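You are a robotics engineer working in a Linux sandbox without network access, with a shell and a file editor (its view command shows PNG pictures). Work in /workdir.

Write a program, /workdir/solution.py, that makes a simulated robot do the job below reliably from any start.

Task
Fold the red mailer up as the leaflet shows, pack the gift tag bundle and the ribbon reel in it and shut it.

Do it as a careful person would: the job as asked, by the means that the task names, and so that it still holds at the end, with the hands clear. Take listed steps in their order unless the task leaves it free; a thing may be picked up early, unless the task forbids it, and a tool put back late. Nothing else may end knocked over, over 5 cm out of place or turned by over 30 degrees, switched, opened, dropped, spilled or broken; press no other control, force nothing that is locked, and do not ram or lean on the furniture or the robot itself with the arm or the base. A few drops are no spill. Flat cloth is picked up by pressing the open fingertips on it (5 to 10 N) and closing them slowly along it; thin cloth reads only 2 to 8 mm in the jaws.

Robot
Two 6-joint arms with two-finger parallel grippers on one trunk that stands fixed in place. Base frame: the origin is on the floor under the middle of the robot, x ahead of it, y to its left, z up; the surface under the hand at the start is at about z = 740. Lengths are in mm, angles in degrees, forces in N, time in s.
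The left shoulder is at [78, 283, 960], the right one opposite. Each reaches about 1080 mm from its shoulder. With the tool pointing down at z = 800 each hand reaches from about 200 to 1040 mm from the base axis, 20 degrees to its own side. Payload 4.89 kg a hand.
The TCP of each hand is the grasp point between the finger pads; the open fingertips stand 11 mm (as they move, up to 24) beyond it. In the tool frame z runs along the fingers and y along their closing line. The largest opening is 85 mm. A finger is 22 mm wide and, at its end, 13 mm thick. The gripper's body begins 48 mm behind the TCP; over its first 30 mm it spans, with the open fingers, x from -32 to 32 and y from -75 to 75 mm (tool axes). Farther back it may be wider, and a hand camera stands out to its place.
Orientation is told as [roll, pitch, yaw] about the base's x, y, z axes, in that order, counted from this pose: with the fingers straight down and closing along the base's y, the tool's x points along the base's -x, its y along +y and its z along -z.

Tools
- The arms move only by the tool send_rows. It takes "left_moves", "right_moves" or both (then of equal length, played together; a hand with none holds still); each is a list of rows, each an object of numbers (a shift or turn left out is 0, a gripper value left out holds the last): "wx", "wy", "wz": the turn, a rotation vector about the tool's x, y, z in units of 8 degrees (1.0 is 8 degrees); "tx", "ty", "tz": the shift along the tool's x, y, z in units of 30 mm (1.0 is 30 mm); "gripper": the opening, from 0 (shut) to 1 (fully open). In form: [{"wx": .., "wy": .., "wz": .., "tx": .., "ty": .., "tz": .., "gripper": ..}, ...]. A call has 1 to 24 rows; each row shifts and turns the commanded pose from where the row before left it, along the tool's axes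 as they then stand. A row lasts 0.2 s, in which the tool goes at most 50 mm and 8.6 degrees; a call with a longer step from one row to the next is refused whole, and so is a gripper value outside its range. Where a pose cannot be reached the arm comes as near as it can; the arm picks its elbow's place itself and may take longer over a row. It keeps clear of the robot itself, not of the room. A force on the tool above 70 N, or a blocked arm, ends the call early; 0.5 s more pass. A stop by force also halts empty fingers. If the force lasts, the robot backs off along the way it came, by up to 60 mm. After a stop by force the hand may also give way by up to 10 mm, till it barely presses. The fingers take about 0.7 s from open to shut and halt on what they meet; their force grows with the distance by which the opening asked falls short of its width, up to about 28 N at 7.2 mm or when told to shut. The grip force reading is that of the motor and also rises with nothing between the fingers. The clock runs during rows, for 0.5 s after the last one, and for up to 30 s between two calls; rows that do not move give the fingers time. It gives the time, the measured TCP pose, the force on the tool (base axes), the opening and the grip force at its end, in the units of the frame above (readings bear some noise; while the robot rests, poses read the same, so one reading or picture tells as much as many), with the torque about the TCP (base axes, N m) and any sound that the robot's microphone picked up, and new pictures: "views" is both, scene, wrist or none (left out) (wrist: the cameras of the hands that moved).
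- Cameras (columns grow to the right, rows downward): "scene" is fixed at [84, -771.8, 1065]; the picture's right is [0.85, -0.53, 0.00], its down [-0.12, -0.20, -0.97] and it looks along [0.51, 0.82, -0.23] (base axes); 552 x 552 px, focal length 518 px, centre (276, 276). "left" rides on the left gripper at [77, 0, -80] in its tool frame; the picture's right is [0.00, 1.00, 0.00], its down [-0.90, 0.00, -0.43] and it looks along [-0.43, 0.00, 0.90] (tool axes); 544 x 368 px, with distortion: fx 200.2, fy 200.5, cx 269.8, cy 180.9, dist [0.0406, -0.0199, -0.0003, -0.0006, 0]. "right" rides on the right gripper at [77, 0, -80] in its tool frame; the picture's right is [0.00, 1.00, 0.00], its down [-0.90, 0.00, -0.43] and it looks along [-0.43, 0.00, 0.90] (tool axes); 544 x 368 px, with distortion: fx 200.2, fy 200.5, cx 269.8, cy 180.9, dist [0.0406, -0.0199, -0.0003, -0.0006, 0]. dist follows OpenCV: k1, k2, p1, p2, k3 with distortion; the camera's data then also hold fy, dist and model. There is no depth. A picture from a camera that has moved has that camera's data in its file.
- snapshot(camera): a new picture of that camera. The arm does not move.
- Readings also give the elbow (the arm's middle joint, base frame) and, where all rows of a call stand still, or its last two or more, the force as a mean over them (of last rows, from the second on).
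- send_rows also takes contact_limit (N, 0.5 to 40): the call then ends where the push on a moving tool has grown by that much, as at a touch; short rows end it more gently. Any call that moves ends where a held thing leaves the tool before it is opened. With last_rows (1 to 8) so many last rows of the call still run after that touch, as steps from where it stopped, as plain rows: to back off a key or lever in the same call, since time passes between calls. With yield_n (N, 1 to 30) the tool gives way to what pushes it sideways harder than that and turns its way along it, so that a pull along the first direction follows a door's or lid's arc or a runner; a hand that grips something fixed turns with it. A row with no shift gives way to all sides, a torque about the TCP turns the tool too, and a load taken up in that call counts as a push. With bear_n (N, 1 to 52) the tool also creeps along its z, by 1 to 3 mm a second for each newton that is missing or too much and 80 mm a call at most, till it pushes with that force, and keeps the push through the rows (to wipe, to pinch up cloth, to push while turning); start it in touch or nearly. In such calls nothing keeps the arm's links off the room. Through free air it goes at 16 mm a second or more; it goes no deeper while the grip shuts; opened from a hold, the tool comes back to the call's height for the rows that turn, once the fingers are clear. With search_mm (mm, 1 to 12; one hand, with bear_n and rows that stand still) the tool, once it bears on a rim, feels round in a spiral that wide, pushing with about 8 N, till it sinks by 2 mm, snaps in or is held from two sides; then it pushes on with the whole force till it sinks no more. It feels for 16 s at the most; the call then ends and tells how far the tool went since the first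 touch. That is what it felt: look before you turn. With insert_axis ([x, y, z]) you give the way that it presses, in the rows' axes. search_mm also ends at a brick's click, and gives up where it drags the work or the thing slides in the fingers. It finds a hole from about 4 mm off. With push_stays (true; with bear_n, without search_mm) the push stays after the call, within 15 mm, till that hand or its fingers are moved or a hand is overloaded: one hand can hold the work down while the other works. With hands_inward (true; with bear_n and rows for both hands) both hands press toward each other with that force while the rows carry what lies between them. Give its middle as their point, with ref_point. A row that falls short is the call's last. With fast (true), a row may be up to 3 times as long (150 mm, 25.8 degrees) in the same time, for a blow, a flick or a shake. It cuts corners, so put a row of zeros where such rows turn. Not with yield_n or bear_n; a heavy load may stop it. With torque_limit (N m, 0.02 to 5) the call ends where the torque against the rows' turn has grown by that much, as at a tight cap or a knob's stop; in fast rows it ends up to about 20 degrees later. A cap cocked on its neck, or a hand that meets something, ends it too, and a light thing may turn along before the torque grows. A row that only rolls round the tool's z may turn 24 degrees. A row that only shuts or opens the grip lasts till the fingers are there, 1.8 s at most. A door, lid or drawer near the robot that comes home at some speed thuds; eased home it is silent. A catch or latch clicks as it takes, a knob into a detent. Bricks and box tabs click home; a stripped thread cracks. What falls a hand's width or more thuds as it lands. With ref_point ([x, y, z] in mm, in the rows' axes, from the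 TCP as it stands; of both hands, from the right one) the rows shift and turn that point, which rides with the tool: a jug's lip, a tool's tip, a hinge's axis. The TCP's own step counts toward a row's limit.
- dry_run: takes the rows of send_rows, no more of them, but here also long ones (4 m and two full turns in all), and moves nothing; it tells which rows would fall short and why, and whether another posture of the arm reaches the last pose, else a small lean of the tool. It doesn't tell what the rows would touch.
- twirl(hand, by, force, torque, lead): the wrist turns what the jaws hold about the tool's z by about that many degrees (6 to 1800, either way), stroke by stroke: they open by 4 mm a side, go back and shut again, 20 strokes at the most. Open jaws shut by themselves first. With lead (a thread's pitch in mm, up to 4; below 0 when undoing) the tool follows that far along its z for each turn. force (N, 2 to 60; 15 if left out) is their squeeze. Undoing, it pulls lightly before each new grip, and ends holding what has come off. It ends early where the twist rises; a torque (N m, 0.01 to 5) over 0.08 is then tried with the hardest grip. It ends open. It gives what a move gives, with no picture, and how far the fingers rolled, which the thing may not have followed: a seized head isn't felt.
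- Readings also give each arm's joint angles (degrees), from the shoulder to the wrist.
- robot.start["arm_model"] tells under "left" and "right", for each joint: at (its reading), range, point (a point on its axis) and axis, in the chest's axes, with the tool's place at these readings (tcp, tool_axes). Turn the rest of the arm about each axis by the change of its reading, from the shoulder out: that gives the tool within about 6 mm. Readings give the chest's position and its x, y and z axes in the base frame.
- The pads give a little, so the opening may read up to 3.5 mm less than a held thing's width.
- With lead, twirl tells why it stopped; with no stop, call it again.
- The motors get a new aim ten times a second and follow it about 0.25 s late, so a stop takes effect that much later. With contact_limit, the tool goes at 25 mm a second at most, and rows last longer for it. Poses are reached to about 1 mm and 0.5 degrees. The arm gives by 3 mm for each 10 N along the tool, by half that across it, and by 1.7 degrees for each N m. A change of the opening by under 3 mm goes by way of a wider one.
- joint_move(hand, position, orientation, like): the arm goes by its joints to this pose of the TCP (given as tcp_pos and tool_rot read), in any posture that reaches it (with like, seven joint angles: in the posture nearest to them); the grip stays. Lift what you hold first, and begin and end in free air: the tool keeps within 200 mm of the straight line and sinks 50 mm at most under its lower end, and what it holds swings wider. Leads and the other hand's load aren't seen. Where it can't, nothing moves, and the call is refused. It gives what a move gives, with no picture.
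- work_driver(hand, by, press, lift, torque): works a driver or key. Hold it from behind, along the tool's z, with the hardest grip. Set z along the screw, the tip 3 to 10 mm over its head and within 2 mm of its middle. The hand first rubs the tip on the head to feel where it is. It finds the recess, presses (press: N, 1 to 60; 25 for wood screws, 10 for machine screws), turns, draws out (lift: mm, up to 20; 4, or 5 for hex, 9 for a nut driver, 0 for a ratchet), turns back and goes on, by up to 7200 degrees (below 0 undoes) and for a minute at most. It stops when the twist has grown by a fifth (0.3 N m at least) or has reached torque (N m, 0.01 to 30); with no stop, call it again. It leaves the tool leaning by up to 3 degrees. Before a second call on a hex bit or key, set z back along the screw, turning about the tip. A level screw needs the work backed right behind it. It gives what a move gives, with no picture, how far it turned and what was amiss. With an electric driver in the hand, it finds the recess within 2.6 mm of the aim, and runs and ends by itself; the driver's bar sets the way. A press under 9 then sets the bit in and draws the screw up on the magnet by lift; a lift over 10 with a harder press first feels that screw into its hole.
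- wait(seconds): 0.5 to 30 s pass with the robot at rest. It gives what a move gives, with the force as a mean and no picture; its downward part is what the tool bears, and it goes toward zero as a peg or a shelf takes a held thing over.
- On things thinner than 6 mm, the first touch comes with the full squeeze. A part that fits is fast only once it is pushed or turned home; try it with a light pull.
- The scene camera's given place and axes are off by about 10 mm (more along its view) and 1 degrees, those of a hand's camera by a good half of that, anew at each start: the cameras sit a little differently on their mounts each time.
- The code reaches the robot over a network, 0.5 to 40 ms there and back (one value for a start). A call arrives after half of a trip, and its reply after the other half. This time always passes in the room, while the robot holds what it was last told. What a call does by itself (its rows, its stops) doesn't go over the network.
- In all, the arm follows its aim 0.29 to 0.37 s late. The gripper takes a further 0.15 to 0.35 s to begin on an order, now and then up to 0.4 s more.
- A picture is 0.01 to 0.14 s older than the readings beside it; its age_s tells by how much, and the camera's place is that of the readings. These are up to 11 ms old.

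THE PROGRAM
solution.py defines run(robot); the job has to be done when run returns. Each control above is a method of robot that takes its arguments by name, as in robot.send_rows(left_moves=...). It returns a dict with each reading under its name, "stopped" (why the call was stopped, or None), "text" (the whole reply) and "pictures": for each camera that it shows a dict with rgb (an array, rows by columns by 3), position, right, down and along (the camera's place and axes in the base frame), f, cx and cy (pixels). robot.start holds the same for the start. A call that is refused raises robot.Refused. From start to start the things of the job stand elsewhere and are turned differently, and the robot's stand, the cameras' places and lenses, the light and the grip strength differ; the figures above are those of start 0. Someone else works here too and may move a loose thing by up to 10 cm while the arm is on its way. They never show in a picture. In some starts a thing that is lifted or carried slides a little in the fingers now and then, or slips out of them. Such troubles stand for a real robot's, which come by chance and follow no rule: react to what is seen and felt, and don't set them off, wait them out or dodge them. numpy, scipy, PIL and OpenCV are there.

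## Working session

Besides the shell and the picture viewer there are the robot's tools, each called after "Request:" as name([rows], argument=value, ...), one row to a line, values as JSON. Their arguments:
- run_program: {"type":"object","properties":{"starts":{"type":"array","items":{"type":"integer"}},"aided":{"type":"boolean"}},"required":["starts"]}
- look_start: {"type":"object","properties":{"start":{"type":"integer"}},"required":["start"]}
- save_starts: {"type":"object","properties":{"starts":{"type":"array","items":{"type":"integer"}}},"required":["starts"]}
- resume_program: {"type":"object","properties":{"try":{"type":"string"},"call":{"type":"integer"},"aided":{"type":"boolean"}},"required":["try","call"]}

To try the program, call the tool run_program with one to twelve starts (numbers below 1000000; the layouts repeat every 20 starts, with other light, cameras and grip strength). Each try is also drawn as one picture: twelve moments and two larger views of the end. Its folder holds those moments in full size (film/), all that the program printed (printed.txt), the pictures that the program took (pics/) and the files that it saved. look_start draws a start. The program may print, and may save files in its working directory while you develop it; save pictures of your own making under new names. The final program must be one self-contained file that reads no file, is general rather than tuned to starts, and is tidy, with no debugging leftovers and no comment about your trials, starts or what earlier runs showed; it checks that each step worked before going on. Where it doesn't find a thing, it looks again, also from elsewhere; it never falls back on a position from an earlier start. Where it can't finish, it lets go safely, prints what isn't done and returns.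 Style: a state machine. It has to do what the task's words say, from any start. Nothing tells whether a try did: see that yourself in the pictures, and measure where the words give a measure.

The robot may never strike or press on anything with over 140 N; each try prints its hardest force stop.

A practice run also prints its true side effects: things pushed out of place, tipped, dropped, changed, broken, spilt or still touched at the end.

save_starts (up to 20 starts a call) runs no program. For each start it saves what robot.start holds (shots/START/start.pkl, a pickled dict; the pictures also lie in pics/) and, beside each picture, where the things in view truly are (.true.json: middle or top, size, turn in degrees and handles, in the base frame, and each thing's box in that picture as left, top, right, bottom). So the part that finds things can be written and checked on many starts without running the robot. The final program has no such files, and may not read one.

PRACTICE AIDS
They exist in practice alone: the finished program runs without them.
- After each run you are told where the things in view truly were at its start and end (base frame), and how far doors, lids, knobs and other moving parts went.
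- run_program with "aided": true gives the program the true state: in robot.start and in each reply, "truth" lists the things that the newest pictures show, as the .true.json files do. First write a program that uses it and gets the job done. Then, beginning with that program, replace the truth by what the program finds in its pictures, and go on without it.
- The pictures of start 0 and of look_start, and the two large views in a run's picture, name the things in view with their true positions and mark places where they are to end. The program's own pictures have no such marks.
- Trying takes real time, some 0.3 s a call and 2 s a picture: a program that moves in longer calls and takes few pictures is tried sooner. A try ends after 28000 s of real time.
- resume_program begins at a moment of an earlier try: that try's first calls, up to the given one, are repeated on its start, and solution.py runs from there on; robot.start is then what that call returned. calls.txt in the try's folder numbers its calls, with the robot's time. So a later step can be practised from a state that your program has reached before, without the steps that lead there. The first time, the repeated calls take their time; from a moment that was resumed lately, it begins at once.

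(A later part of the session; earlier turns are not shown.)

```bash
cd /workdir; cat src/c_rig.py
```

```text
# ------------------------------------------------------------------------------------------------ moving
Pose = namedtuple("Pose", "position axes opening")
DOWN = np.diag([-1.0, 1, -1])
WIDEST = 85.0
GIVE = vec(0.15, 0.15, 0.3)  # mm for each newton, along the tool's axes
PAD_X, PAD_Y = 11.0, 6.5  # half the width of a pad, and its thickness


def tip_length(opening):
    """How far the fingertips stand beyond the TCP."""
    return float(np.interp(opening, [0, 20, 42.5, 60, 75, 85], [24.3, 24.3, 22.5, 19.3, 15, 11]))


def hand_pose(frame, point, camera=-90, lean=0, toward=0, opening=0, offset=(0, 0)):
    """The pose with the fingertips at `point` of `frame`.

    The hand's camera stands out along the heading `camera`; then the hand leans by `lean` to the heading `toward`.
    `offset` (tool x, y) picks a point of the tips' plane other than its middle."""
    axes = frame.axes @ turn((-sin(toward), cos(toward), 0), lean) @ turn("z", camera + 180) @ DOWN
    return Pose(frame.to_world(point) - axes @ vec(*offset, tip_length(opening)), axes, opening)


def clasp(mailer, panel, point, origin, camera, opening=0):
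    """The pose with the fingers astride `panel` and, once shut, their tips at its `point`.

    They come from the heading `origin`, and the camera is to the left (1) or right (-1) of that heading.
    Point and heading are those of the flat blank."""
    R, t = mailer.frames()[panel]
    x, z = camera * vec(-sin(origin), cos(origin), 0), -vec(cos(origin), sin(origin), 0)
    axes = R @ np.array([x, np.cross(z, x), z]).T
    return Pose(R @ vec(*point, CARD / 2) + t - axes[:, 2] * tip_length(0), axes, opening)


def backed(pose, distance, opening=None):
    return shifted(pose, -distance * pose.axes[:, 2], opening)


def shifted(pose, shift, opening=None):
    return Pose(pose.position + shift, pose.axes, pose.opening if opening is None else opening)


def raised(pose, height, opening=None):
    return shifted(pose, vec(0, 0, height), opening)


def tip_of(pose):
    return pose.position + pose.axes[:, 2] * tip_length(pose.opening)


class Arms:
    """Both arms. Turns paths of poses into the rows that the robot takes, and keeps track of what was ordered."""

    def __init__(self, robot):
        self.robot, self.reading = robot, robot.start
        self.aim, self.pressing, self.sounds = {}, set(), ""
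        self.laden = None  # the hand that carries an item
        for hand in HANDS:
            self.aim[hand] = self.pose(hand)._replace(opening=min(WIDEST, max(0.0, self.opening(hand))))

    def opening(self, hand):
        return self.reading[f"{hand}_opening"]

    def force(self, hand):
        return vec(*self.reading.get(f"{hand}_mean force", self.reading[f"{hand}_force"]))

    def pose(self, hand):
        axes = Rotation.from_euler("xyz", self.reading[f"{hand}_tool_rot"], degrees=True).as_matrix() @ DOWN
        return Pose(vec(*self.reading[f"{hand}_tcp_pos"]), axes, self.opening(hand))

    def tip(self, hand):
        return tip_of(self.pose(hand))

    def sync(self, hand):
        """Takes the order that the hand follows from where it is and how far its load bends it."""
        position, axes, _ = self.pose(hand)
        force = self.force(hand)
        if np.linalg.norm(force) > 3:
            position = position - axes @ (GIVE * (force @ axes))
        self.aim[hand] = Pose(position, axes, self.aim[hand].opening)

    def plan(self, paths, step, spin):
        """The hands' poses row by row, beginning with their present ones."""
        paths = {hand: [path] if isinstance(path, Pose) else list(path) for hand, path in paths.items()}
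        poses = {hand: [self.aim[hand]] for hand in paths}
        for i in range(max(map(len, paths.values()))):
            legs = {hand: (poses[hand][-1], path[min(i, len(path) - 1)]) for hand, path in paths.items()}
            turns = {hand: Rotation.from_matrix(a.axes.T @ b.axes).as_rotvec() for hand, (a, b) in legs.items()}
            count = max(max(np.linalg.norm(b.position - a.position) / step,
                            np.degrees(np.linalg.norm(turns[hand])) / spin, 1) for hand, (a, b) in legs.items())
            for share in np.linspace(0, 1, int(np.ceil(count - 1e-6)) + 1)[1:]:
                for hand, (a, b) in legs.items():
                    poses[hand].append(Pose(a.position + share * (b.position - a.position),
                                            a.axes @ cv2.Rodrigues(share * turns[hand])[0], b.opening))
        return poses

    def move(self, paths, step=45, spin=8, hold=0, **options):
        """Leads each hand of `paths` (hand -> poses) through its poses; returns why it was stopped, if it was."""
        poses = {hand: path + path[-1:] * hold for hand, path in self.plan(paths, step, spin).items()}
        total = len(next(iter(poses.values()))) - 1
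        for first in range(0, total, 24):
            parts = {hand: path[first:first + 25] for hand, path in poses.items()}
            rows = {f"{hand}_moves": list(map(self.row, part, part[1:])) for hand, part in parts.items()}
            self.reading = self.robot.send_rows(**rows, **options)
            stopped = self.reading["stopped"]
            self.sounds += " ".join(re.findall(r"heard: .*", self.reading["text"]))
            row = re.search(r"row (\d+)", stopped or "")
            done = min(first + (int(row[1]) if row else 24), total)
            for hand, path in poses.items():
                self.aim[hand] = path[done]
                if stopped or "bear_n" in options:
                    self.sync(hand)
            if stopped and "left the tool" in stopped and not self.laden:
                return self.move({hand: path[done:] for hand, path in poses.items()}, step, spin, **options)
            if stopped:
                return stopped
        return None

    @staticmethod
    def row(a, b):
        shift = (b.position - a.position) @ a.axes / 30
        spin = Rotation.from_matrix(a.axes.T @ b.axes).as_rotvec(degrees=True) / 8
        row = {key: round(float(value), 6) for key, value in zip(("tx", "ty", "tz", "wx", "wy", "wz"), (*shift, *spin))}
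        if b.opening != a.opening:
            row["gripper"] = float(np.clip(b.opening / WIDEST, 0, 1))
        return row

    def go(self, paths, **options):
        """A move that nothing should stop."""
        stopped = self.move(paths, **options)
        if stopped:
            raise Trouble(f"the arm was stopped: {stopped}")

    def feel(self, hand, shift, limit=2.5, step=1.2):
        """Creeps by `shift` and tells whether the hand touched something on the way."""
        return bool(self.move({hand: shifted(self.aim[hand], shift)}, step=step, contact_limit=limit))

    def press(self, hand, force):
        """Presses straight down with `force` and keeps doing so."""
        axis = [float(a) for a in vec(0, 0, -1) @ self.aim[hand].axes]
        self.pressing.add(hand)
        self.go({hand: self.aim[hand]}, hold=5, bear_n=force, push_stays=True, insert_axis=axis)

    def ease_off(self, hand):
        """Ends the push of `press`."""
        if hand in self.pressing:
            self.pressing.remove(hand)
            self.sync(hand)
            self.go({hand: raised(self.pose(hand), 12, self.aim[hand].opening)}, step=8, hold=2)
            self.sync(hand)

    def grip(self, hand, opening):
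        self.go({hand: self.aim[hand]._replace(opening=opening)})

    def wait(self, seconds):
        self.reading = self.robot.wait(seconds=seconds)

    def picture(self, hand):
        return self.robot.snapshot(camera=hand)["pictures"][hand]
```

```bash
cd /workdir; sed -n 1,400p src/d_job.py
```

```text
# ------------------------------------------------------------------------------------------------ getting about
WALL = LID_Y - WALL_Y
HIGHEST = TABLE_Z + 245  # fingertips at this height pass over the mailer however it is folded


def heading(hand, degrees):
    """A heading that is given for the right side, mirrored for the left."""
    return degrees if hand == "right" else 180 - degrees


def twist(pose):
    """The heading of the hand's camera in the base frame, 0 to 360: the wrist cannot pass through 0."""
    quaternion = Rotation.from_matrix(pose.axes @ DOWN).as_quat()
    return (np.degrees(2 * np.arctan2(quaternion[2], quaternion[3])) + 180) % 360


def halfway(a, b):
    upright = turn("z", (twist(a) + twist(b)) / 2 + 180) @ DOWN
    half = Rotation.from_matrix(a.axes.T @ b.axes).as_rotvec() / 2
    axes = upright if abs(twist(a) - twist(b)) > 120 else a.axes @ cv2.Rodrigues(half)[0]
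    return Pose((a.position + b.position) / 2, axes, b.opening)


def distance(a, b):
    return np.linalg.norm(a.origin - b.origin)


class Workplace:
    """What is known about the table and the things on it, and the ways to look at them and move among them."""

    def __init__(self, robot):
        self.arms = Arms(robot)
        self.mounts = {hand: np.zeros(6) for hand in HANDS}
        self.mailer = self.table = None
        self.items = dict.fromkeys(ITEMS)  # name -> the frame in which it lies, or None while that is not known
        self.packed = set()
        self.doubted = []  # the creases that may have changed since they were last seen

    def at(self, point, **options):
        return hand_pose(self.mailer, point, **options)

    def work_spot(self):
        return bench(np.clip(self.table.back - 290, self.table.edge + 60, self.table.edge + 80), 0)

    def ceiling(self):
        return max(outline[:, 2].max() for outline in self.mailer.outlines().values()) + 35

    def travel(self, goals, ceiling=None):
        """Leads each hand through the free air above the mailer to its goal, or along its list of them."""
        paths, ceiling = {}, ceiling or self.ceiling()
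        for hand, goal in goals.items():
            self.arms.ease_off(hand)
            goal = [goal] if isinstance(goal, Pose) else goal
            up, over = (raised(pose, max(0, ceiling - tip_of(pose)[2])) for pose in (self.arms.aim[hand], goal[0]))
            paths[hand] = [up, halfway(up, over), over, *goal]
        self.arms.go(paths, hold=2)
        for hand in goals:
            self.arms.sync(hand)

    def stand_aside(self, hand):
        self.travel({hand: hand_pose(self.work_spot(), (330 * SIDE[hand], 0, 180), opening=WIDEST)})

    def views(self, hands=HANDS):
        return [View(hand, self.arms.picture(hand), self.mounts[hand]) for hand in hands]

    def overview(self, places=((490, 190), (620, 170))):
        """Pictures of the whole table from high up."""
        views = []
        for x, y in places:
            self.travel({hand: hand_pose(bench(x, 0), (y * s, 0, 330), lean=8, toward=90, opening=WIDEST)
                         for hand, s in SIDE.items()}, HIGHEST)
            views += self.views()
        return views

    def locate(self, views, creases=()):
        """Brings the mailer's pose and the angles of `creases` up to date; returns how far it had moved."""
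        found = search_mailer(views, self.mailer, creases)
        if red_share(views, found) < 0.8:
            raise Trouble("the mailer does not look as it should")
        found = fit_mailer(views, found, {"x": 8, "y": 8, "yaw": 3, **dict.fromkeys(creases, 15)})[0]
        moved, self.mailer = distance(found, self.mailer) + 1.5 * abs(wrap(found["yaw"] - self.mailer["yaw"])), found
        return moved

    def confirm(self, creases=()):
        """Makes sure, from where the hands are, that the mailer is still where they are heading."""
        if self.locate(self.views(), creases) > 10:
            raise Trouble("the mailer has been moved")

    def expect(self, angles):
        self.mailer = self.mailer.but(angles)
        self.doubted += [name for name in angles if name not in self.doubted]

    def inspect(self):
        """Looks at the mailer from two opposite corners and measures the creases that are in doubt."""
        frame, height = bench(*self.mailer.origin[:2]), max(130, self.ceiling() - TABLE_Z)
        self.travel({hand: hand_pose(frame, (x, y, height), way, 10, way, WIDEST)
                     for hand, x, y, way in (("left", -120, 90, 155), ("right", 125, 0, -50))})
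        self.locate(self.views(), self.doubted)
        self.doubted = []

    def survey(self):
        """Finds the flat blank, calibrates the cameras on it, and maps the table."""
        wide = self.overview()
        blank = find_blank(wide) or find_blank(wide + self.overview(((420, 330), (680, 330))))
        if not blank:
            raise Trouble("the flat mailer was not found")
        frame, close = bench(*blank.to_world((0, 50, 0))[:2]), []
        for x, y, camera, lean in ((125, -10, -90, 10), (110, -20, -10, 0)):
            self.arms.go({hand: hand_pose(frame, (x * s, y, 160), heading(hand, camera), lean, 90, WIDEST)
                          for hand, s in SIDE.items()}, hold=2)
            close += self.views()
        mounts = {hand: np.zeros(6) for hand in HANDS}
        blank, agreeing = fit_mailer(wide + close, blank, {"x": 20, "y": 20, "yaw": 5}, mounts, (20, 14, 10, 7, 5, 4, 3, 3))
        if min(red_share([view], blank) for view in close) < 0.8 or agreeing < 1200:
            raise Trouble("the mailer did not lie still")
        self.mounts, self.mailer = mounts, blank
        self.map_table(wide)

    def map_table(self, views):
        self.items = {name: find_item(views, name) for name in ITEMS}
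        footprints = [footprint(name, frame) for name, frame in self.items.items() if frame]
        self.table = Table(views, [*self.mailer.outlines().values(), *footprints])

    def look_around(self, places=((490, 190), (620, 170))):
        """Finds the mailer and the items anew."""
        views = self.overview(places)
        self.locate(views, self.doubted)
        for name in ITEMS.keys() - self.packed:
            self.items[name] = find_item(views, name)

    def seek(self, name):
        for places in (((490, 190), (620, 170)), ((420, 330), (680, 330)), ((430, 110), (560, 420))):
            self.look_around(places)
            if self.items[name]:
                return
        raise Trouble(f"the {ITEMS[name].title} was not found")

    def let_go(self, hand, opening=35, back=50):
        self.arms.grip(hand, opening)
        self.arms.go({hand: backed(self.arms.aim[hand], back)})

    def withdraw(self):
        """Lets go of whatever is held, setting an item down first, and lifts both hands clear."""
        arms = self.arms
        for hand in HANDS:
            arms.sync(hand)
            if arms.laden == hand and arms.opening(hand) > arms.aim[hand].opening + 4:
                arms.feel(hand, vec(0, 0, TABLE_Z + 2 - arms.tip(hand)[2]), limit=3, step=4)
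            arms.ease_off(hand)
            if arms.opening(hand) > arms.aim[hand].opening + 0.8:
                arms.move({hand: arms.aim[hand]._replace(opening=min(WIDEST, arms.opening(hand) + 14))}, hold=3)
        arms.laden = None
        for hand in HANDS:
            if arms.tip(hand)[2] < HIGHEST - 10:
                clear = backed(arms.aim[hand], 60)
                arms.move({hand: [clear, raised(clear, max(0, HIGHEST - tip_of(clear)[2]))]}, step=25)


# ------------------------------------------------------------------------------------------------ the two items
REEL_PLACE, BUNDLE_PLACE = vec(43, 21), vec(-13, 2)  # in the box, where the lid's wings pass them


def grasp(frame, name, spare=0):
    """The hand on an item that lies in the middle of `frame`, with its length along Y."""
    item = ITEMS[name]
    pose = hand_pose(frame, (0, item.hold, 4 + PAD_X * sin(item.lean)), lean=item.lean, toward=-90, opening=item.width)
    return pose._replace(opening=item.width + spare)


class Packer(Workplace):
    """Moves the items out of the way, and later into the box."""

    def route(self):
        """The mailer's way to the work spot, which first draws it clear of the leaflet."""
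        start, goal, route = self.mailer, self.work_spot(), [self.mailer]
        for share in np.linspace(0, 1, 13):
            x, y, _ = start.origin + share * (goal.origin - start.origin)
            stage = start.but({"x": x, "y": y, "yaw": FACING + (1 - share) * wrap(start["yaw"] - FACING)})
            beyond = max(outline[:, 0].max() for outline in stage.outlines().values()) + 20 - self.table.back
            route.append(stage.but({"x": x - max(0, beyond)}))
        return route

    def clearance(self):
        """How far each cell of the table is from the room that the mailer and the fingers need for folding."""
        stages = [self.mailer, *(stage.but({"front": 86}) for stage in self.route())]
        zones = [outline for stage in stages for outline in stage.outlines().values()]
        zones.append(self.work_spot().to_world(polygon((-228, -120), (228, -120), (228, 110), (170, 260), (-130, 260), (-228, 110))))
        zones.append(self.mailer.to_world(polygon((-60, -135), (60, -135), (60, 0), (-60, 0))))
        return self.table.ground.depth(self.table.ground.mask(zones) == 0)

    def in_the_way(self, name):
        return self.clearance()[self.table.ground.mask([footprint(name, self.items[name])]) > 0].min(initial=99) < 14

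    def clear_away(self, name):
        """Moves an item to the nearest place on the mat that is out of the way."""
        ground, radius = self.table.ground, ITEMS[name].length / 2
        others = [footprint(other, frame) for other, frame in self.items.items() if frame and other != name]
        x, y, _ = np.moveaxis(ground.points, -1, 0)
        cost = np.linalg.norm(ground.points - self.items[name].origin, axis=-1) + 1e4 * ((x > 820) | (y * self.items[name]["y"] < 0))
        for room, wanted, weight in ((self.clearance(), 26, 30), (self.table.room, 5, 60), (self.table.room, 40, 4),
                                     (ground.depth(ground.mask(others) == 0), 60, 30)):
            cost += weight * np.maximum(0, radius + wanted - room)
        spot = bench(*ground.points[np.unravel_index(cost.argmin(), cost.shape)][:2])
        hand = self.pick(name)
        self.carry(hand, name, [grasp(spot, name)], self.ceiling())
        self.set_down(hand, name, grasp(spot, name))
        self.items[name] = self.sight(hand, name, spot)

    def sight(self, hand, name, spot):
        """Looks down on an item that should be at `spot`, and returns where it is."""
        self.travel({hand: hand_pose(spot, (0, 50, 110), opening=WIDEST)})
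        found = find_item(self.views([hand]), name, (spot.origin[:2], 140), 1.5)
        if not found:
            self.items[name] = None
            raise Trouble(f"the {ITEMS[name].title} is not where it was")
        return found

    def pick(self, name):
        """Takes an item from the table and returns the hand that holds it."""
        item, arms = ITEMS[name], self.arms
        hand = "left" if self.items[name]["y"] > 0 else "right"
        self.stand_aside(OTHER[hand])
        self.items[name] = self.sight(hand, name, self.items[name])
        for _ in range(3):
            pose = grasp(self.items[name], name, 26)
            arms.go({hand: [raised(pose, 90), raised(pose, 32)]}, hold=2)
            found = find_item(self.views([hand]), name, (self.items[name].origin[:2], 70), 1.5)
            settled = found and distance(found, self.items[name]) < 6
            self.items[name] = found or self.sight(hand, name, self.items[name])
            if settled:
                break
        if arms.move({hand: grasp(self.items[name], name, 26)}, step=5, contact_limit=6):
            raise Trouble(f"a finger landed on something beside the {item.title}")
        arms.grip(hand, item.width - 10)
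        self.check_hold(hand, name)
        arms.laden, self.items[name] = hand, None
        return hand

    def carry(self, hand, name, goals, height):
        """Carries the item, with the fingertips at `height`, to over each of the poses `goals`."""
        opening = self.arms.aim[hand].opening
        self.travel({hand: [raised(goal, height - tip_of(goal)[2], opening) for goal in goals]}, height)
        self.check_hold(hand, name)

    def check_hold(self, hand, name):
        if abs(self.arms.opening(hand) - ITEMS[name].width) > 5:
            raise Trouble(f"the {ITEMS[name].title} is not between the fingers")

    def set_down(self, hand, name, goal):
        """Lowers the item to the pose `goal`, or till it rests, and leaves it there."""
        arms = self.arms
        arms.move({hand: raised(goal, -3, arms.aim[hand].opening)}, step=3, contact_limit=3)
        self.check_hold(hand, name)
        if arms.tip(hand)[2] > tip_of(goal)[2] + 25:
            arms.go({hand: raised(arms.aim[hand], 25)})
            raise Trouble(f"the {ITEMS[name].title} met something on its way down")
        arms.laden = None
        arms.go({hand: arms.aim[hand]._replace(opening=ITEMS[name].width + 6)}, hold=3)
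        arms.go({hand: raised(arms.aim[hand], 80)}, step=25)

    def in_box(self, name):
        frame = self.items[name]
        return bool(frame) and all(np.abs(self.mailer.to_local(frame.origin)[:2]) < (SIDE_X - 15, WALL_Y - 10))

    def look_in_box(self, hand, name):
        self.travel({hand: self.at((0, 40, HIGHEST - TABLE_Z), opening=WIDEST)})
        views = self.views()
        self.locate(views)
        self.items[name] = find_item(views, name, (self.mailer.origin[:2], 120), 1.5)
        if not self.in_box(name):
            raise Trouble(f"the {ITEMS[name].title} is not in the box")

    def push_reel(self, hand):
        """Pushes the reel from where it lies in the box into the right rear corner."""
        start = self.mailer.to_local(self.items["reel"].origin)[:2]
        way = (REEL_PLACE - start) / np.linalg.norm(REEL_PLACE - start)
        behind = ITEMS["reel"].width / 2 + 12 * abs(way[0]) + 6 * abs(way[1])
        first, last = np.clip(start - (behind + 7) * way, (-44, -32), (44, 24)), REEL_PLACE - behind * way
        path = [self.at((*point, z), lean=12, toward=-90)
                for point, z in ((first, 30), (first, 7), (last, 7), (last - 7 * way, 7), (last - 7 * way, 90))]
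        self.travel({hand: path[0]})
        if self.arms.move({hand: path[1]}, step=5, contact_limit=5):
            raise Trouble("there is no room behind the reel")
        self.arms.go({hand: path[2:]}, step=12)

    def put_in(self, name):
        """Brings an item in over a side wall, ahead of the lid and its wings; returns the hand that did so."""
        def over(x, y):
            return grasp(Mailer(*self.mailer.to_world((x, y, CARD)), self.mailer["yaw"]), name)

        hand = self.pick(name)
        x, y = (3, REEL_PLACE[1]) if name == "reel" else BUNDLE_PLACE
        self.locate(self.views([OTHER[hand]]))
        self.carry(hand, name, [over(210 * SIDE[hand], -10), over(x, -10), over(x, y)], TABLE_Z + WALL + 22)
        self.locate(self.views())
        self.carry(hand, name, [over(x, y)], TABLE_Z + WALL + 18)
        self.set_down(hand, name, over(x, y))
        return hand

    def pack(self, name):
        hand = "right"
        if self.in_box(name):
            self.stand_aside("left")
        else:
            hand = self.put_in(name)
        self.look_in_box(hand, name)
        for _ in range(2):
            if name == "reel" and np.abs(self.mailer.to_local(self.items[name].origin)[:2] - REEL_PLACE).max() > 6:
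                self.push_reel(hand)
                self.look_in_box(hand, name)
        self.packed.add(name)


# ------------------------------------------------------------------------------------------------ folding
def pushing(frame, y, z):
    """The shut fingers upright, their flat facing the +Y of `frame` and its lower edge at (`y`, `z`)."""
    return hand_pose(frame, (0, y, z), offset=(-PAD_X, 0))


OVER_THE_TOP = (0, 35), (15, 32), (27, 26), (34, 23)  # the way on which `pushing` folds an upright wall far over


class Folder(Packer):
    """Folds the mailer's creases. Card springs back, so each is folded well past its right angle and held there."""

    def __init__(self, robot):
        super().__init__(robot)
        self.locked = set()

    def crease(self, x, y, turned):
        """A frame at a point of the flat blank, turned so that the panel to be folded lies along its -Y."""
        return Mailer(*self.mailer.to_world((x, y, 0)), self.mailer["yaw"] + turned)

    def pry(self, hand, frame, length):
        """Lifts the flat panel along the -Y of `frame` by pressing on its edge and swinging that up."""
        arms = self.arms

        def at(radius, angle, floor=0):
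            return pushing(frame, -radius * cos(angle), radius * sin(angle) + floor)

        arms.go({hand: at(length + 5, 0, 22)}, hold=1)
        arms.feel(hand, vec(0, 0, -28), step=2)
        floor = frame.to_local(arms.tip(hand))[2] + 0.6
        if abs(floor) > 5:
            raise Trouble("the table was not felt beside the card")
        for depth in (2, 4, 6):
            arms.go({hand: at(length - depth, 0, floor)}, step=3, hold=2)
            push = -arms.force(hand) @ frame.axes[:, 1]
            if push > 3:
                break
        else:
            raise Trouble("the card's edge was not felt")
        edge = -frame.to_local(arms.tip(hand))[1] - PAD_X + 0.1 * push
        arms.go({hand: at(edge + 4, 0, floor)}, hold=2)
        arms.sync(hand)
        path = [at(edge, 0, floor), *(at(edge - 3, angle, floor) for angle in (0, 0, 0, 3, 8, 14, 20, 27, 34, 40))]
        arms.go({hand: [*path, at(edge + 6, 28), at(edge + 6, 15)]})

    def raise_panel(self, hand, frame, length, angle, then):
        """Raises a panel that stands at `angle` by its edge, and goes on through the points `then`."""
        if angle < 9:
            self.pry(hand, frame, length)
        path = [pushing(frame, -(length - 0.5) * cos(a), max(3, length * sin(a) - 16)) for a in np.linspace(8, 65, 10)]
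        path = [pushing(frame, -length - 5, 3), *path, *(pushing(frame, y, z) for y, z in then)]
        self.arms.go({hand: path}, step=10)

    def pinch(self, hand, pose, back=50):
        """Brings the open fingers astride a panel and shuts them on it."""
        self.travel({hand: backed(pose, back)})
        self.confirm()
        self.arms.go({hand: pose}, step=20, hold=2)
        self.shut_on_card(hand)

    def shut_on_card(self, hand):
        self.arms.grip(hand, 0)
        if not 0.7 < self.arms.opening(hand) < 5:
            raise Trouble("the card is not between the fingers")

    def fold_front(self):
        m = self.mailer
        worker = "left" if sin(m["yaw"] - 90) > 0 else "right"
        holder = OTHER[worker]
        side = "right" if m.to_local(vec(60, -420 * SIDE[holder], TABLE_Z))[0] > 0 else "left"
        s, way = SIDE[side], heading(side, 45)
        self.travel({holder: self.at((35 * s, 42, 5), camera=way, lean=30, toward=way, offset=(PAD_X, 0)),
                     worker: pushing(self.crease(-20 * s, -WALL_Y, 0), -WALL - 5, 45)})
        self.arms.press(holder, 30)
        self.confirm()
        self.expect({"front": m["front"]})
        frame = self.crease(-20 * s, -WALL_Y, 0)
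        self.raise_panel(worker, frame, WALL, m["front"], OVER_THE_TOP)
        self.expect({"front": 80})
        self.arms.wait(12)
        self.arms.go({worker: [pushing(frame, 15, 38), pushing(frame, -25, 45)]}, step=15)
        self.inspect()

    def free_mailer(self):
        """Draws the mailer out from under the leaflet's stand, which the other hand keeps from coming along."""
```

```bash
cd /workdir; sed -n 400,760p src/d_job.py
```

```text
        """Draws the mailer out from under the leaflet's stand, which the other hand keeps from coming along."""
        m, foot = self.mailer.but({"front": 86}), self.table.snag(self.mailer)
        keeper = "left" if 2 * foot["y"] > m["y"] else "right"
        puller = OTHER[keeper]
        s = 1 if m.to_local(vec(60, -420 * SIDE[puller], TABLE_Z))[0] > 0 else -1
        pose = min((clasp(m, "front", (40 * s, -WALL_Y - 30), -90 + 28 * s, camera, 35) for camera in (1, -1)),
                   key=lambda pose: abs(twist(pose) - 180))
        stop = hand_pose(foot, (0, -3, 10), lean=20, toward=heading(keeper, 0), offset=(-PAD_X, 0))
        self.stand_aside(keeper)
        self.pinch(puller, pose)
        self.travel({keeper: raised(stop, 35)})
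        self.arms.feel(keeper, vec(0, 0, -35), limit=3, step=3)
        pull = max(outline[:, 0].max() for outline in m.outlines().values()) - foot["x"] + 35
        self.arms.go({puller: shifted(self.arms.aim[puller], vec(-pull, 0, 0))}, step=5)
        self.mailer = self.mailer.but({"x": m["x"] - pull})
        self.let_go(puller)
        views = self.overview()
        self.locate(views)
        self.map_table(views)

    def place(self):
        """Slides the mailer by its front wall to the work spot, where it faces the robot."""
        route = self.route()
        hand = "left" if self.mailer.to_world((0, -WALL_Y, 0))[1] > 0 else "right"
        camera = 1 if wrap(self.mailer["yaw"] - FACING) < 0 else -1
        path = [clasp(stage.but({"front": 86}), "front", (0, -WALL_Y - 24), -90, camera) for stage in route]
        self.stand_aside(OTHER[hand])
        self.pinch(hand, path[0]._replace(opening=40))
        self.arms.go({hand: path}, step=20, spin=5)
        self.mailer = route[-1]
        self.let_go(hand, 40)
        self.inspect()

    def raise_wing(self):
        """Raises the right wing a little, as a handle by which to lift the lid."""
        length = WING_EDGE_X - WING_X
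        self.travel({"left": self.at((-10, 165, 5), camera=180, lean=15, toward=180, offset=(PAD_X, 0)),
                     "right": pushing(self.crease(WING_X, 168, 90), -length - 5, 45)})
        self.arms.press("left", 30)
        self.confirm()
        angle = self.mailer["right wing"]
        self.expect({"right wing": 28})
        self.raise_panel("right", self.crease(WING_X, 168, 90), length, angle, ((-35, 18), (-45, 8), (-55, 8)))
        self.inspect()

    def behind_lid(self, x, radius, angle):
        """The right hand reaching in from the side, with the flat of its fingers on the outside of the lid."""
        point = (x, WALL_Y + radius * cos(angle), radius * sin(angle))
        return self.at(point, camera=180 + min(angle, 90), lean=57, toward=0, offset=(PAD_X, 0))

    def lift_lid(self):
        """Lifts the lid and the back wall by the wing, far enough for the fingers to get under them."""
        def by_wing(angle, radius=31, opening=0):
            mailer = self.mailer.but({"back": angle, "lid": 0, "right wing": 52})
            return clasp(mailer, "right wing", (WING_X + radius, 163), 22, -1, opening)

        self.travel({"right": by_wing(0, 75, 46)})
        self.confirm()
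        self.arms.go({"right": by_wing(0, opening=46)}, step=15, hold=2)
        self.shut_on_card("right")
        self.expect({"back": 40, "right wing": 22})
        self.arms.go({"right": [by_wing(angle) for angle in (*range(0, 81, 5), 80, 80, *range(75, 39, -5))]})
        self.arms.grip("right", 30)
        self.arms.go({"right": [by_wing(40, 75, 30), self.behind_lid(150, 105, 22)]})

    def fold_back(self):
        """Folds the back wall, with the lid on it, and then sets the front wall's crease harder."""
        self.travel({"left": self.at((-170, 0, 5), camera=180, lean=15, toward=180, opening=60, offset=(PAD_X, 0))})
        self.arms.press("left", 30)
        if self.mailer["back"] < 30:
            self.lift_lid()
        else:
            self.travel({"right": self.behind_lid(150, 105, 22)})
        self.expect({"back": 87, "lid": 2})
        path = [self.behind_lid(66, np.interp(angle, (60, 100), (105, 78)), angle) for angle in (*range(22, 140, 10), 146)]
        self.arms.go({"right": path}, step=12)
        self.arms.wait(25)
        path = [self.behind_lid(66, 78, angle) for angle in (125, 105, 85, 65)] + [self.behind_lid(160, 78, 65)]
        self.arms.go({"right": path}, step=20)
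        self.expect({"front": 86})
        frame = self.crease(15, -WALL_Y, 0)
        self.travel({"right": pushing(frame, -35, 35)})
        self.arms.go({"right": [pushing(frame, y, z) for y, z in OVER_THE_TOP]}, step=10)
        self.arms.wait(20)
        self.arms.go({"right": [pushing(frame, 15, 38), pushing(frame, -25, 45)]}, step=15)
        self.inspect()

    def hold_front(self, hand):
        """Takes the front wall near the hand's own end, which keeps both it and the mailer in place."""
        s = SIDE[hand]
        self.pinch(hand, clasp(self.mailer.but({"front": 86}), "front", (40 * s, -WALL_Y - 30), -90 + 28 * s, s, 35))

    def sweep(self, hand, behind, ahead):
        """Folds an upright panel inward. `behind` gives the hand's pose behind it for each angle."""
        start = shifted(behind(0), self.mailer.axes @ vec(0, ahead, 0))
        self.travel({hand: [shifted(start, self.mailer.axes @ vec(40 * SIDE[hand], 0, 10)), start]})
        self.arms.go({hand: [behind(angle) for angle in range(0, 161, 10)]}, step=10)
        self.arms.wait(6)
        path = [behind(angle) for angle in (140, 115, 90, 70)]
        self.arms.go({hand: [*path, backed(path[-1], 60)]}, step=20)

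    def behind_ear(self, hand, end, angle):
        """The shut fingers behind an ear that is folded by `angle`. At the back they lean away from the lid."""
        def over(angles, values):
            return np.interp(angle, angles, values)

        radius, gap = 30 if end == "front" else over((40, 100), (33, 28)), 13.5
        x = SIDE[hand] * (EAR_X + radius * cos(angle) + gap * sin(angle))
        y = WALL_Y - radius * sin(angle) + gap * cos(angle)
        if end == "front":
            return self.at((x, -y, 31), lean=15, toward=-90)
        way = heading(hand, -min(angle, 90))
        return self.at((x, y, over((20, 60), (12, 19))), camera=way, lean=over((40, 100), (42, 26)), toward=way)

    def fold_ears(self, hand):
        self.hold_front(OTHER[hand])
        for end, ahead in (("back", 22), ("front", -18)):
            if self.mailer[f"{hand} {end} ear"] < 65:
                self.expect({f"{hand} {end} ear": 88})
                self.sweep(hand, partial(self.behind_ear, hand, end), ahead)
        self.let_go(OTHER[hand])
        self.expect({"front": 85, "back": 83})
        self.inspect()

    def crease_inner(self, hand):
        """Folds the inner wall right over onto the outer one, after which it stands about upright."""
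        s, hinge = SIDE[hand], (TOP_X + INNER_X) / 2
        length, angle = EDGE_X - hinge, self.mailer[f"{hand} inner"]
        self.travel({hand: pushing(self.crease(s * hinge, -30, 90 * s), -length - 5, 45)})
        self.confirm()
        frame = self.crease(s * hinge, -30, 90 * s)
        self.expect({f"{hand} inner": 88})
        self.raise_panel(hand, frame, length, angle, (*OVER_THE_TOP[:3], (34, 19), *[(38, 7)] * 9))
        self.arms.go({hand: [pushing(frame, y, z) for y, z in ((15, 32), (-20, 45), (-30, 75))]}, step=20)

    def lift_outer(self, hand):
        """Lifts the outer wall by the inner one, far enough for a finger to get under it."""
        s = SIDE[hand]

        def by_inner(angle, opening=0):
            mailer = self.mailer.but({f"{hand} outer": angle, f"{hand} top": 5, f"{hand} inner": 90 - 0.45 * angle})
            return clasp(mailer, f"{hand} inner", (s * (INNER_X + 25), -12), heading(hand, 0), -s, opening)

        self.travel({hand: [backed(by_inner(0, 36), 50), by_inner(0, 36)]}, self.passage(hand))
        self.shut_on_card(hand)
        self.expect({f"{hand} outer": 28, f"{hand} inner": 80})
        self.arms.go({hand: [by_inner(angle) for angle in (*range(5, 61, 5), *range(50, 24, -5))]})
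        self.let_go(hand, 30, 45)

    def passage(self, hand):
        """How high a hand has to go on its way to its side wall: not at all if it is beside that already."""
        x, y, z = self.mailer.to_local(self.arms.tip(hand))
        return TABLE_Z if SIDE[hand] * x > SIDE_X and z < 100 else self.ceiling()

    def astride(self, hand, x, z, lean, opening):
        """The fingers across a side wall, with the tip of the outer pad at (`x`, `z`)."""
        s = SIDE[hand]
        return self.at((s * x, -4, z), lean=lean, toward=heading(hand, 0), opening=opening, offset=(0, -s * opening / 2))

    def turn_side_in(self, hand):
        """Raises the outer wall with the outer pad, then brings the inner wall down with the other finger."""
        self.travel({hand: [self.astride(hand, 175, z, 38, WIDEST) for z in (70, 10)]}, self.passage(hand))
        self.expect({f"{hand} {panel}": 90 for panel in ("outer", "top", "inner")})
        path = [self.astride(hand, SIDE_X + 48 * cos(a) + sin(a), 48 * sin(a) - cos(a), 38, WIDEST) for a in range(20, 91, 10)]
        self.arms.go({hand: path}, step=10)
        self.arms.go({hand: self.astride(hand, SIDE_X + 1, 48, 38, 50)}, step=5, hold=3)
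        stages = (48, 20, 46), (48, 8, 42), (44, 0, 38), (36, 0, 32), (30, 0, 24), (27, 0, 17), (26, 0, 10)
        self.arms.go({hand: [self.astride(hand, SIDE_X + 1, *stage) for stage in stages]}, step=3, spin=5, hold=3)

    def click_tab(self, hand):
        """Presses on the wall's top with the palm, between loose fingers; tells whether its tab clicked home."""
        arms = self.arms

        def along(y, z, lean):
            return self.at((EAR_X * SIDE[hand], y, z), lean=lean, toward=-90, opening=10)

        arms.sounds = ""
        arms.go({hand: [along(-4, 26, 0), along(32, 26, 45), along(32, 21, 45)]}, spin=5, hold=2)
        arms.grip(OTHER[hand], 35)
        arms.go({hand: arms.aim[hand]._replace(opening=5)}, hold=6)
        for _ in range(12):
            if "click" in arms.sounds or arms.force(hand)[2] > 48:
                break
            arms.go({hand: raised(arms.aim[hand], -5 if arms.force(hand)[2] < 18 else -2.5)}, step=2.5, hold=3)
        arms.go({hand: along(32, 20, 45)._replace(opening=5)}, step=5)
        arms.grip(hand, 26)
        arms.go({hand: backed(arms.aim[hand], 70), OTHER[hand]: backed(arms.aim[OTHER[hand]], 50)})
        return "click" in arms.sounds

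    def roll_side(self, hand):
        """Rolls a side wall over its two ears and locks it."""
        stood = self.mailer[f"{hand} outer"] > 80
        self.hold_front(OTHER[hand])
        if self.mailer[f"{hand} outer"] < 18:
            if self.mailer[f"{hand} top"] + self.mailer[f"{hand} inner"] < 70:
                self.crease_inner(hand)
            self.lift_outer(hand)
        self.turn_side_in(hand)
        clicked = self.click_tab(hand)
        self.expect({"back": 83})
        self.inspect()
        if self.mailer[f"{hand} outer"] > 80 and (clicked or stood):
            self.locked.add(hand)
            self.mailer = self.mailer.but({f"{hand} {panel}": 90 for panel in ("outer", "top", "inner")})

    def on_outside(self, panel, y, angles):
        """Where the middle of a panel's outside is at `y` of the flat blank, with its creases at `angles`."""
        R, t = self.mailer.but(angles).frames()[panel]
        return self.mailer.to_local(R @ vec(0, y, 0) + t)

    def behind_wing(self, hand, angle):
        """The shut fingers behind a wing that is folded by `angle`."""
        radius, gap = 32, 12.7
        shift = vec(SIDE[hand] * (WING_X + radius * cos(angle) + gap * sin(angle)), gap * cos(angle) - radius * sin(angle), 0)
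        way = heading(hand, -min(angle, 90))
        return self.at(self.on_outside("lid", 170, {}) + shift, camera=way, lean=25, toward=way)

    def fold_wing(self, hand):
        holder = OTHER[hand]
        s = SIDE[holder]
        self.stand_aside(hand)
        self.pinch(holder, clasp(self.mailer, "lid", (38 * s, FLAP_Y - 12), 90 - 35 * s, s, 50), 70)
        self.expect({f"{hand} wing": 92})
        self.sweep(hand, partial(self.behind_wing, hand), 15)
        self.let_go(holder, 40, 70)
        self.expect({"lid": self.mailer["lid"]})
        self.inspect()

    def hold_box(self):
        """Presses on the top of the left wall, clear of the lid's way."""
        if "left" not in self.arms.pressing:
            pose = self.at((-SIDE_X - 0.8, 0, 63), camera=180, lean=25, toward=180, opening=55, offset=(-6, 0))
            self.travel({"left": raised(pose, 30)})
            self.confirm()
            self.arms.go({"left": pose}, step=15, hold=2)
            self.arms.press("left", 22)
            if self.mailer.to_local(self.arms.tip("left"))[2] < 45:
                raise Trouble("the box is not under the fingers")

    def crease_flap(self):
        """Creases the flap only just to a right angle: the spring that is left in it keeps the lid shut."""
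        def by_flap(share, opening=0):
            mailer = upright.but({"lid": upright["lid"] - 22 * share, "flap": 92 * share})
            return clasp(mailer, "flap", (0, FLAP_Y + 14), 90, -1, opening)

        self.hold_box()
        upright = self.mailer
        self.travel({"right": [backed(by_flap(0, 50), 50), by_flap(0, 50)]})
        self.shut_on_card("right")
        self.expect({"lid": upright["lid"] - 8, "flap": 52})
        self.arms.go({"right": [by_flap(share) for share in np.linspace(0, 1, 13)]}, spin=5)
        self.arms.wait(4)
        self.arms.go({"right": [by_flap(share) for share in np.linspace(1, 0.55, 6)]}, spin=5)
        self.let_go("right", 30)

    def touching(self, panel, y, angles, edge):
        """The hand upright, with the front (1) or rear (-1) edge of its fingertips on the outside of a panel."""
        return self.at(self.on_outside(panel, y, {"back": 89, **angles}) + (12, 0, 0), opening=24, offset=(edge * PAD_X, 0))

    def lower_lid(self):
        self.hold_box()
        path = [self.touching("lid", FLAP_Y - 12, {"lid": angle}, 1) for angle in (-35, *range(-10, 71, 10))]
        self.travel({"right": path[0]})
        self.expect({"back": 89, "lid": 40, "flap": self.mailer["flap"]})
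        self.arms.go({"right": path}, step=12, hold=10)
        self.arms.go({"right": [*path[:3:-1], raised(path[3], 30)]}, step=15)
        self.confirm(["lid"])

    def tuck_flap(self):
        """Bends the flap in with the fingertips and leads it down behind the front wall."""
        self.hold_box()
        stages = (38, 52), (44, 64), (48, 78), (50, 92), (53, 104), (58, 108), (64, 108), (70, 106)
        path = [self.touching("flap", FLAP_Y + 28, {"lid": lid, "flap": flap}, -1) for lid, flap in stages]
        self.travel({"right": raised(path[0], 25)})
        self.expect({"lid": 71, "flap": 101})
        self.arms.go({"right": path}, step=3, hold=3)
        self.arms.go({"right": shifted(path[-1], self.mailer.axes @ vec(0, -25, 8))}, hold=3)
        self.press_lid()

    def press_lid(self):
        self.hold_box()
        above, on = (self.at((10, -25, z), opening=36) for z in (110, 62))
        self.travel({"right": above})
        self.expect({"lid": 90, "flap": 90})
        self.arms.go({"right": on}, step=6, hold=2)
        self.arms.feel("right", vec(0, 0, -7), limit=6)
        self.arms.wait(20)
        self.arms.go({"right": above}, step=6, hold=2)
        self.arms.wait(5)
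        self.inspect()


# ------------------------------------------------------------------------------------------------ the state machine
MOST_TRIES = 5


class Job(Folder):
    def next_state(self):
        """The first step, in the leaflet's order, that is still to do by what was last seen; None at the end."""
        m = self.mailer
        if not self.table:
            return "survey",
        for name, frame in self.items.items():
            if not frame:
                return "seek", name
            if len(self.locked) < 2 and self.in_the_way(name):
                return "clear_away", name
        if m["front"] < 62:
            return "fold_front",
        if m["back"] < 30 and self.table.snag(m):
            return "free_mailer",
        if m["flap"] < 30 and (distance(m, self.work_spot()) > 30 or abs(wrap(m["yaw"] - FACING)) > 10):
            return "place",
        if m["back"] < 65:
            return ("raise_wing" if m["back"] < 30 and m["right wing"] < 16 else "fold_back"),
        for hand in ("right", "left"):
            if min(m[f"{hand} back ear"], m[f"{hand} front ear"]) < 65:
                return "fold_ears", hand
        for hand in ("right", "left"):
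            if hand not in self.locked:
                return "roll_side", hand
        for name in ITEMS:
            if name not in self.packed:
                return "pack", name
        for hand in ("right", "left"):
            if m[f"{hand} wing"] < 75:
                return "fold_wing", hand
        if m["flap"] < 30:
            return "crease_flap",
        for state, least in (("lower_lid", 115), ("tuck_flap", 155), ("press_lid", 171)):
            if m["back"] + m["lid"] < least:
                return state,
        return None

    def step(self, name, *arguments):
        getattr(self, name)(*arguments)

    def recover(self):
        self.withdraw()
        if self.table:
            self.look_around()
            self.inspect()


def run(robot):
    job, tries = Job(robot), Counter()
    state = job.next_state()
    while state and tries[state] < MOST_TRIES:
        tries[state] += 1
        try:
            job.step(*state)
            state = job.next_state()
        except (Trouble, robot.Refused) as trouble:
            print(f"{' '.join(state)}: {trouble}")
            state = ("recover",) if state != ("recover",) else state
        tries[("recover",)] *= state == ("recover",)
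    job.withdraw()
    print(f"Not done: {' '.join(job.next_state() or state)} and the steps after it." if state else "The mailer is packed and shut.")
```

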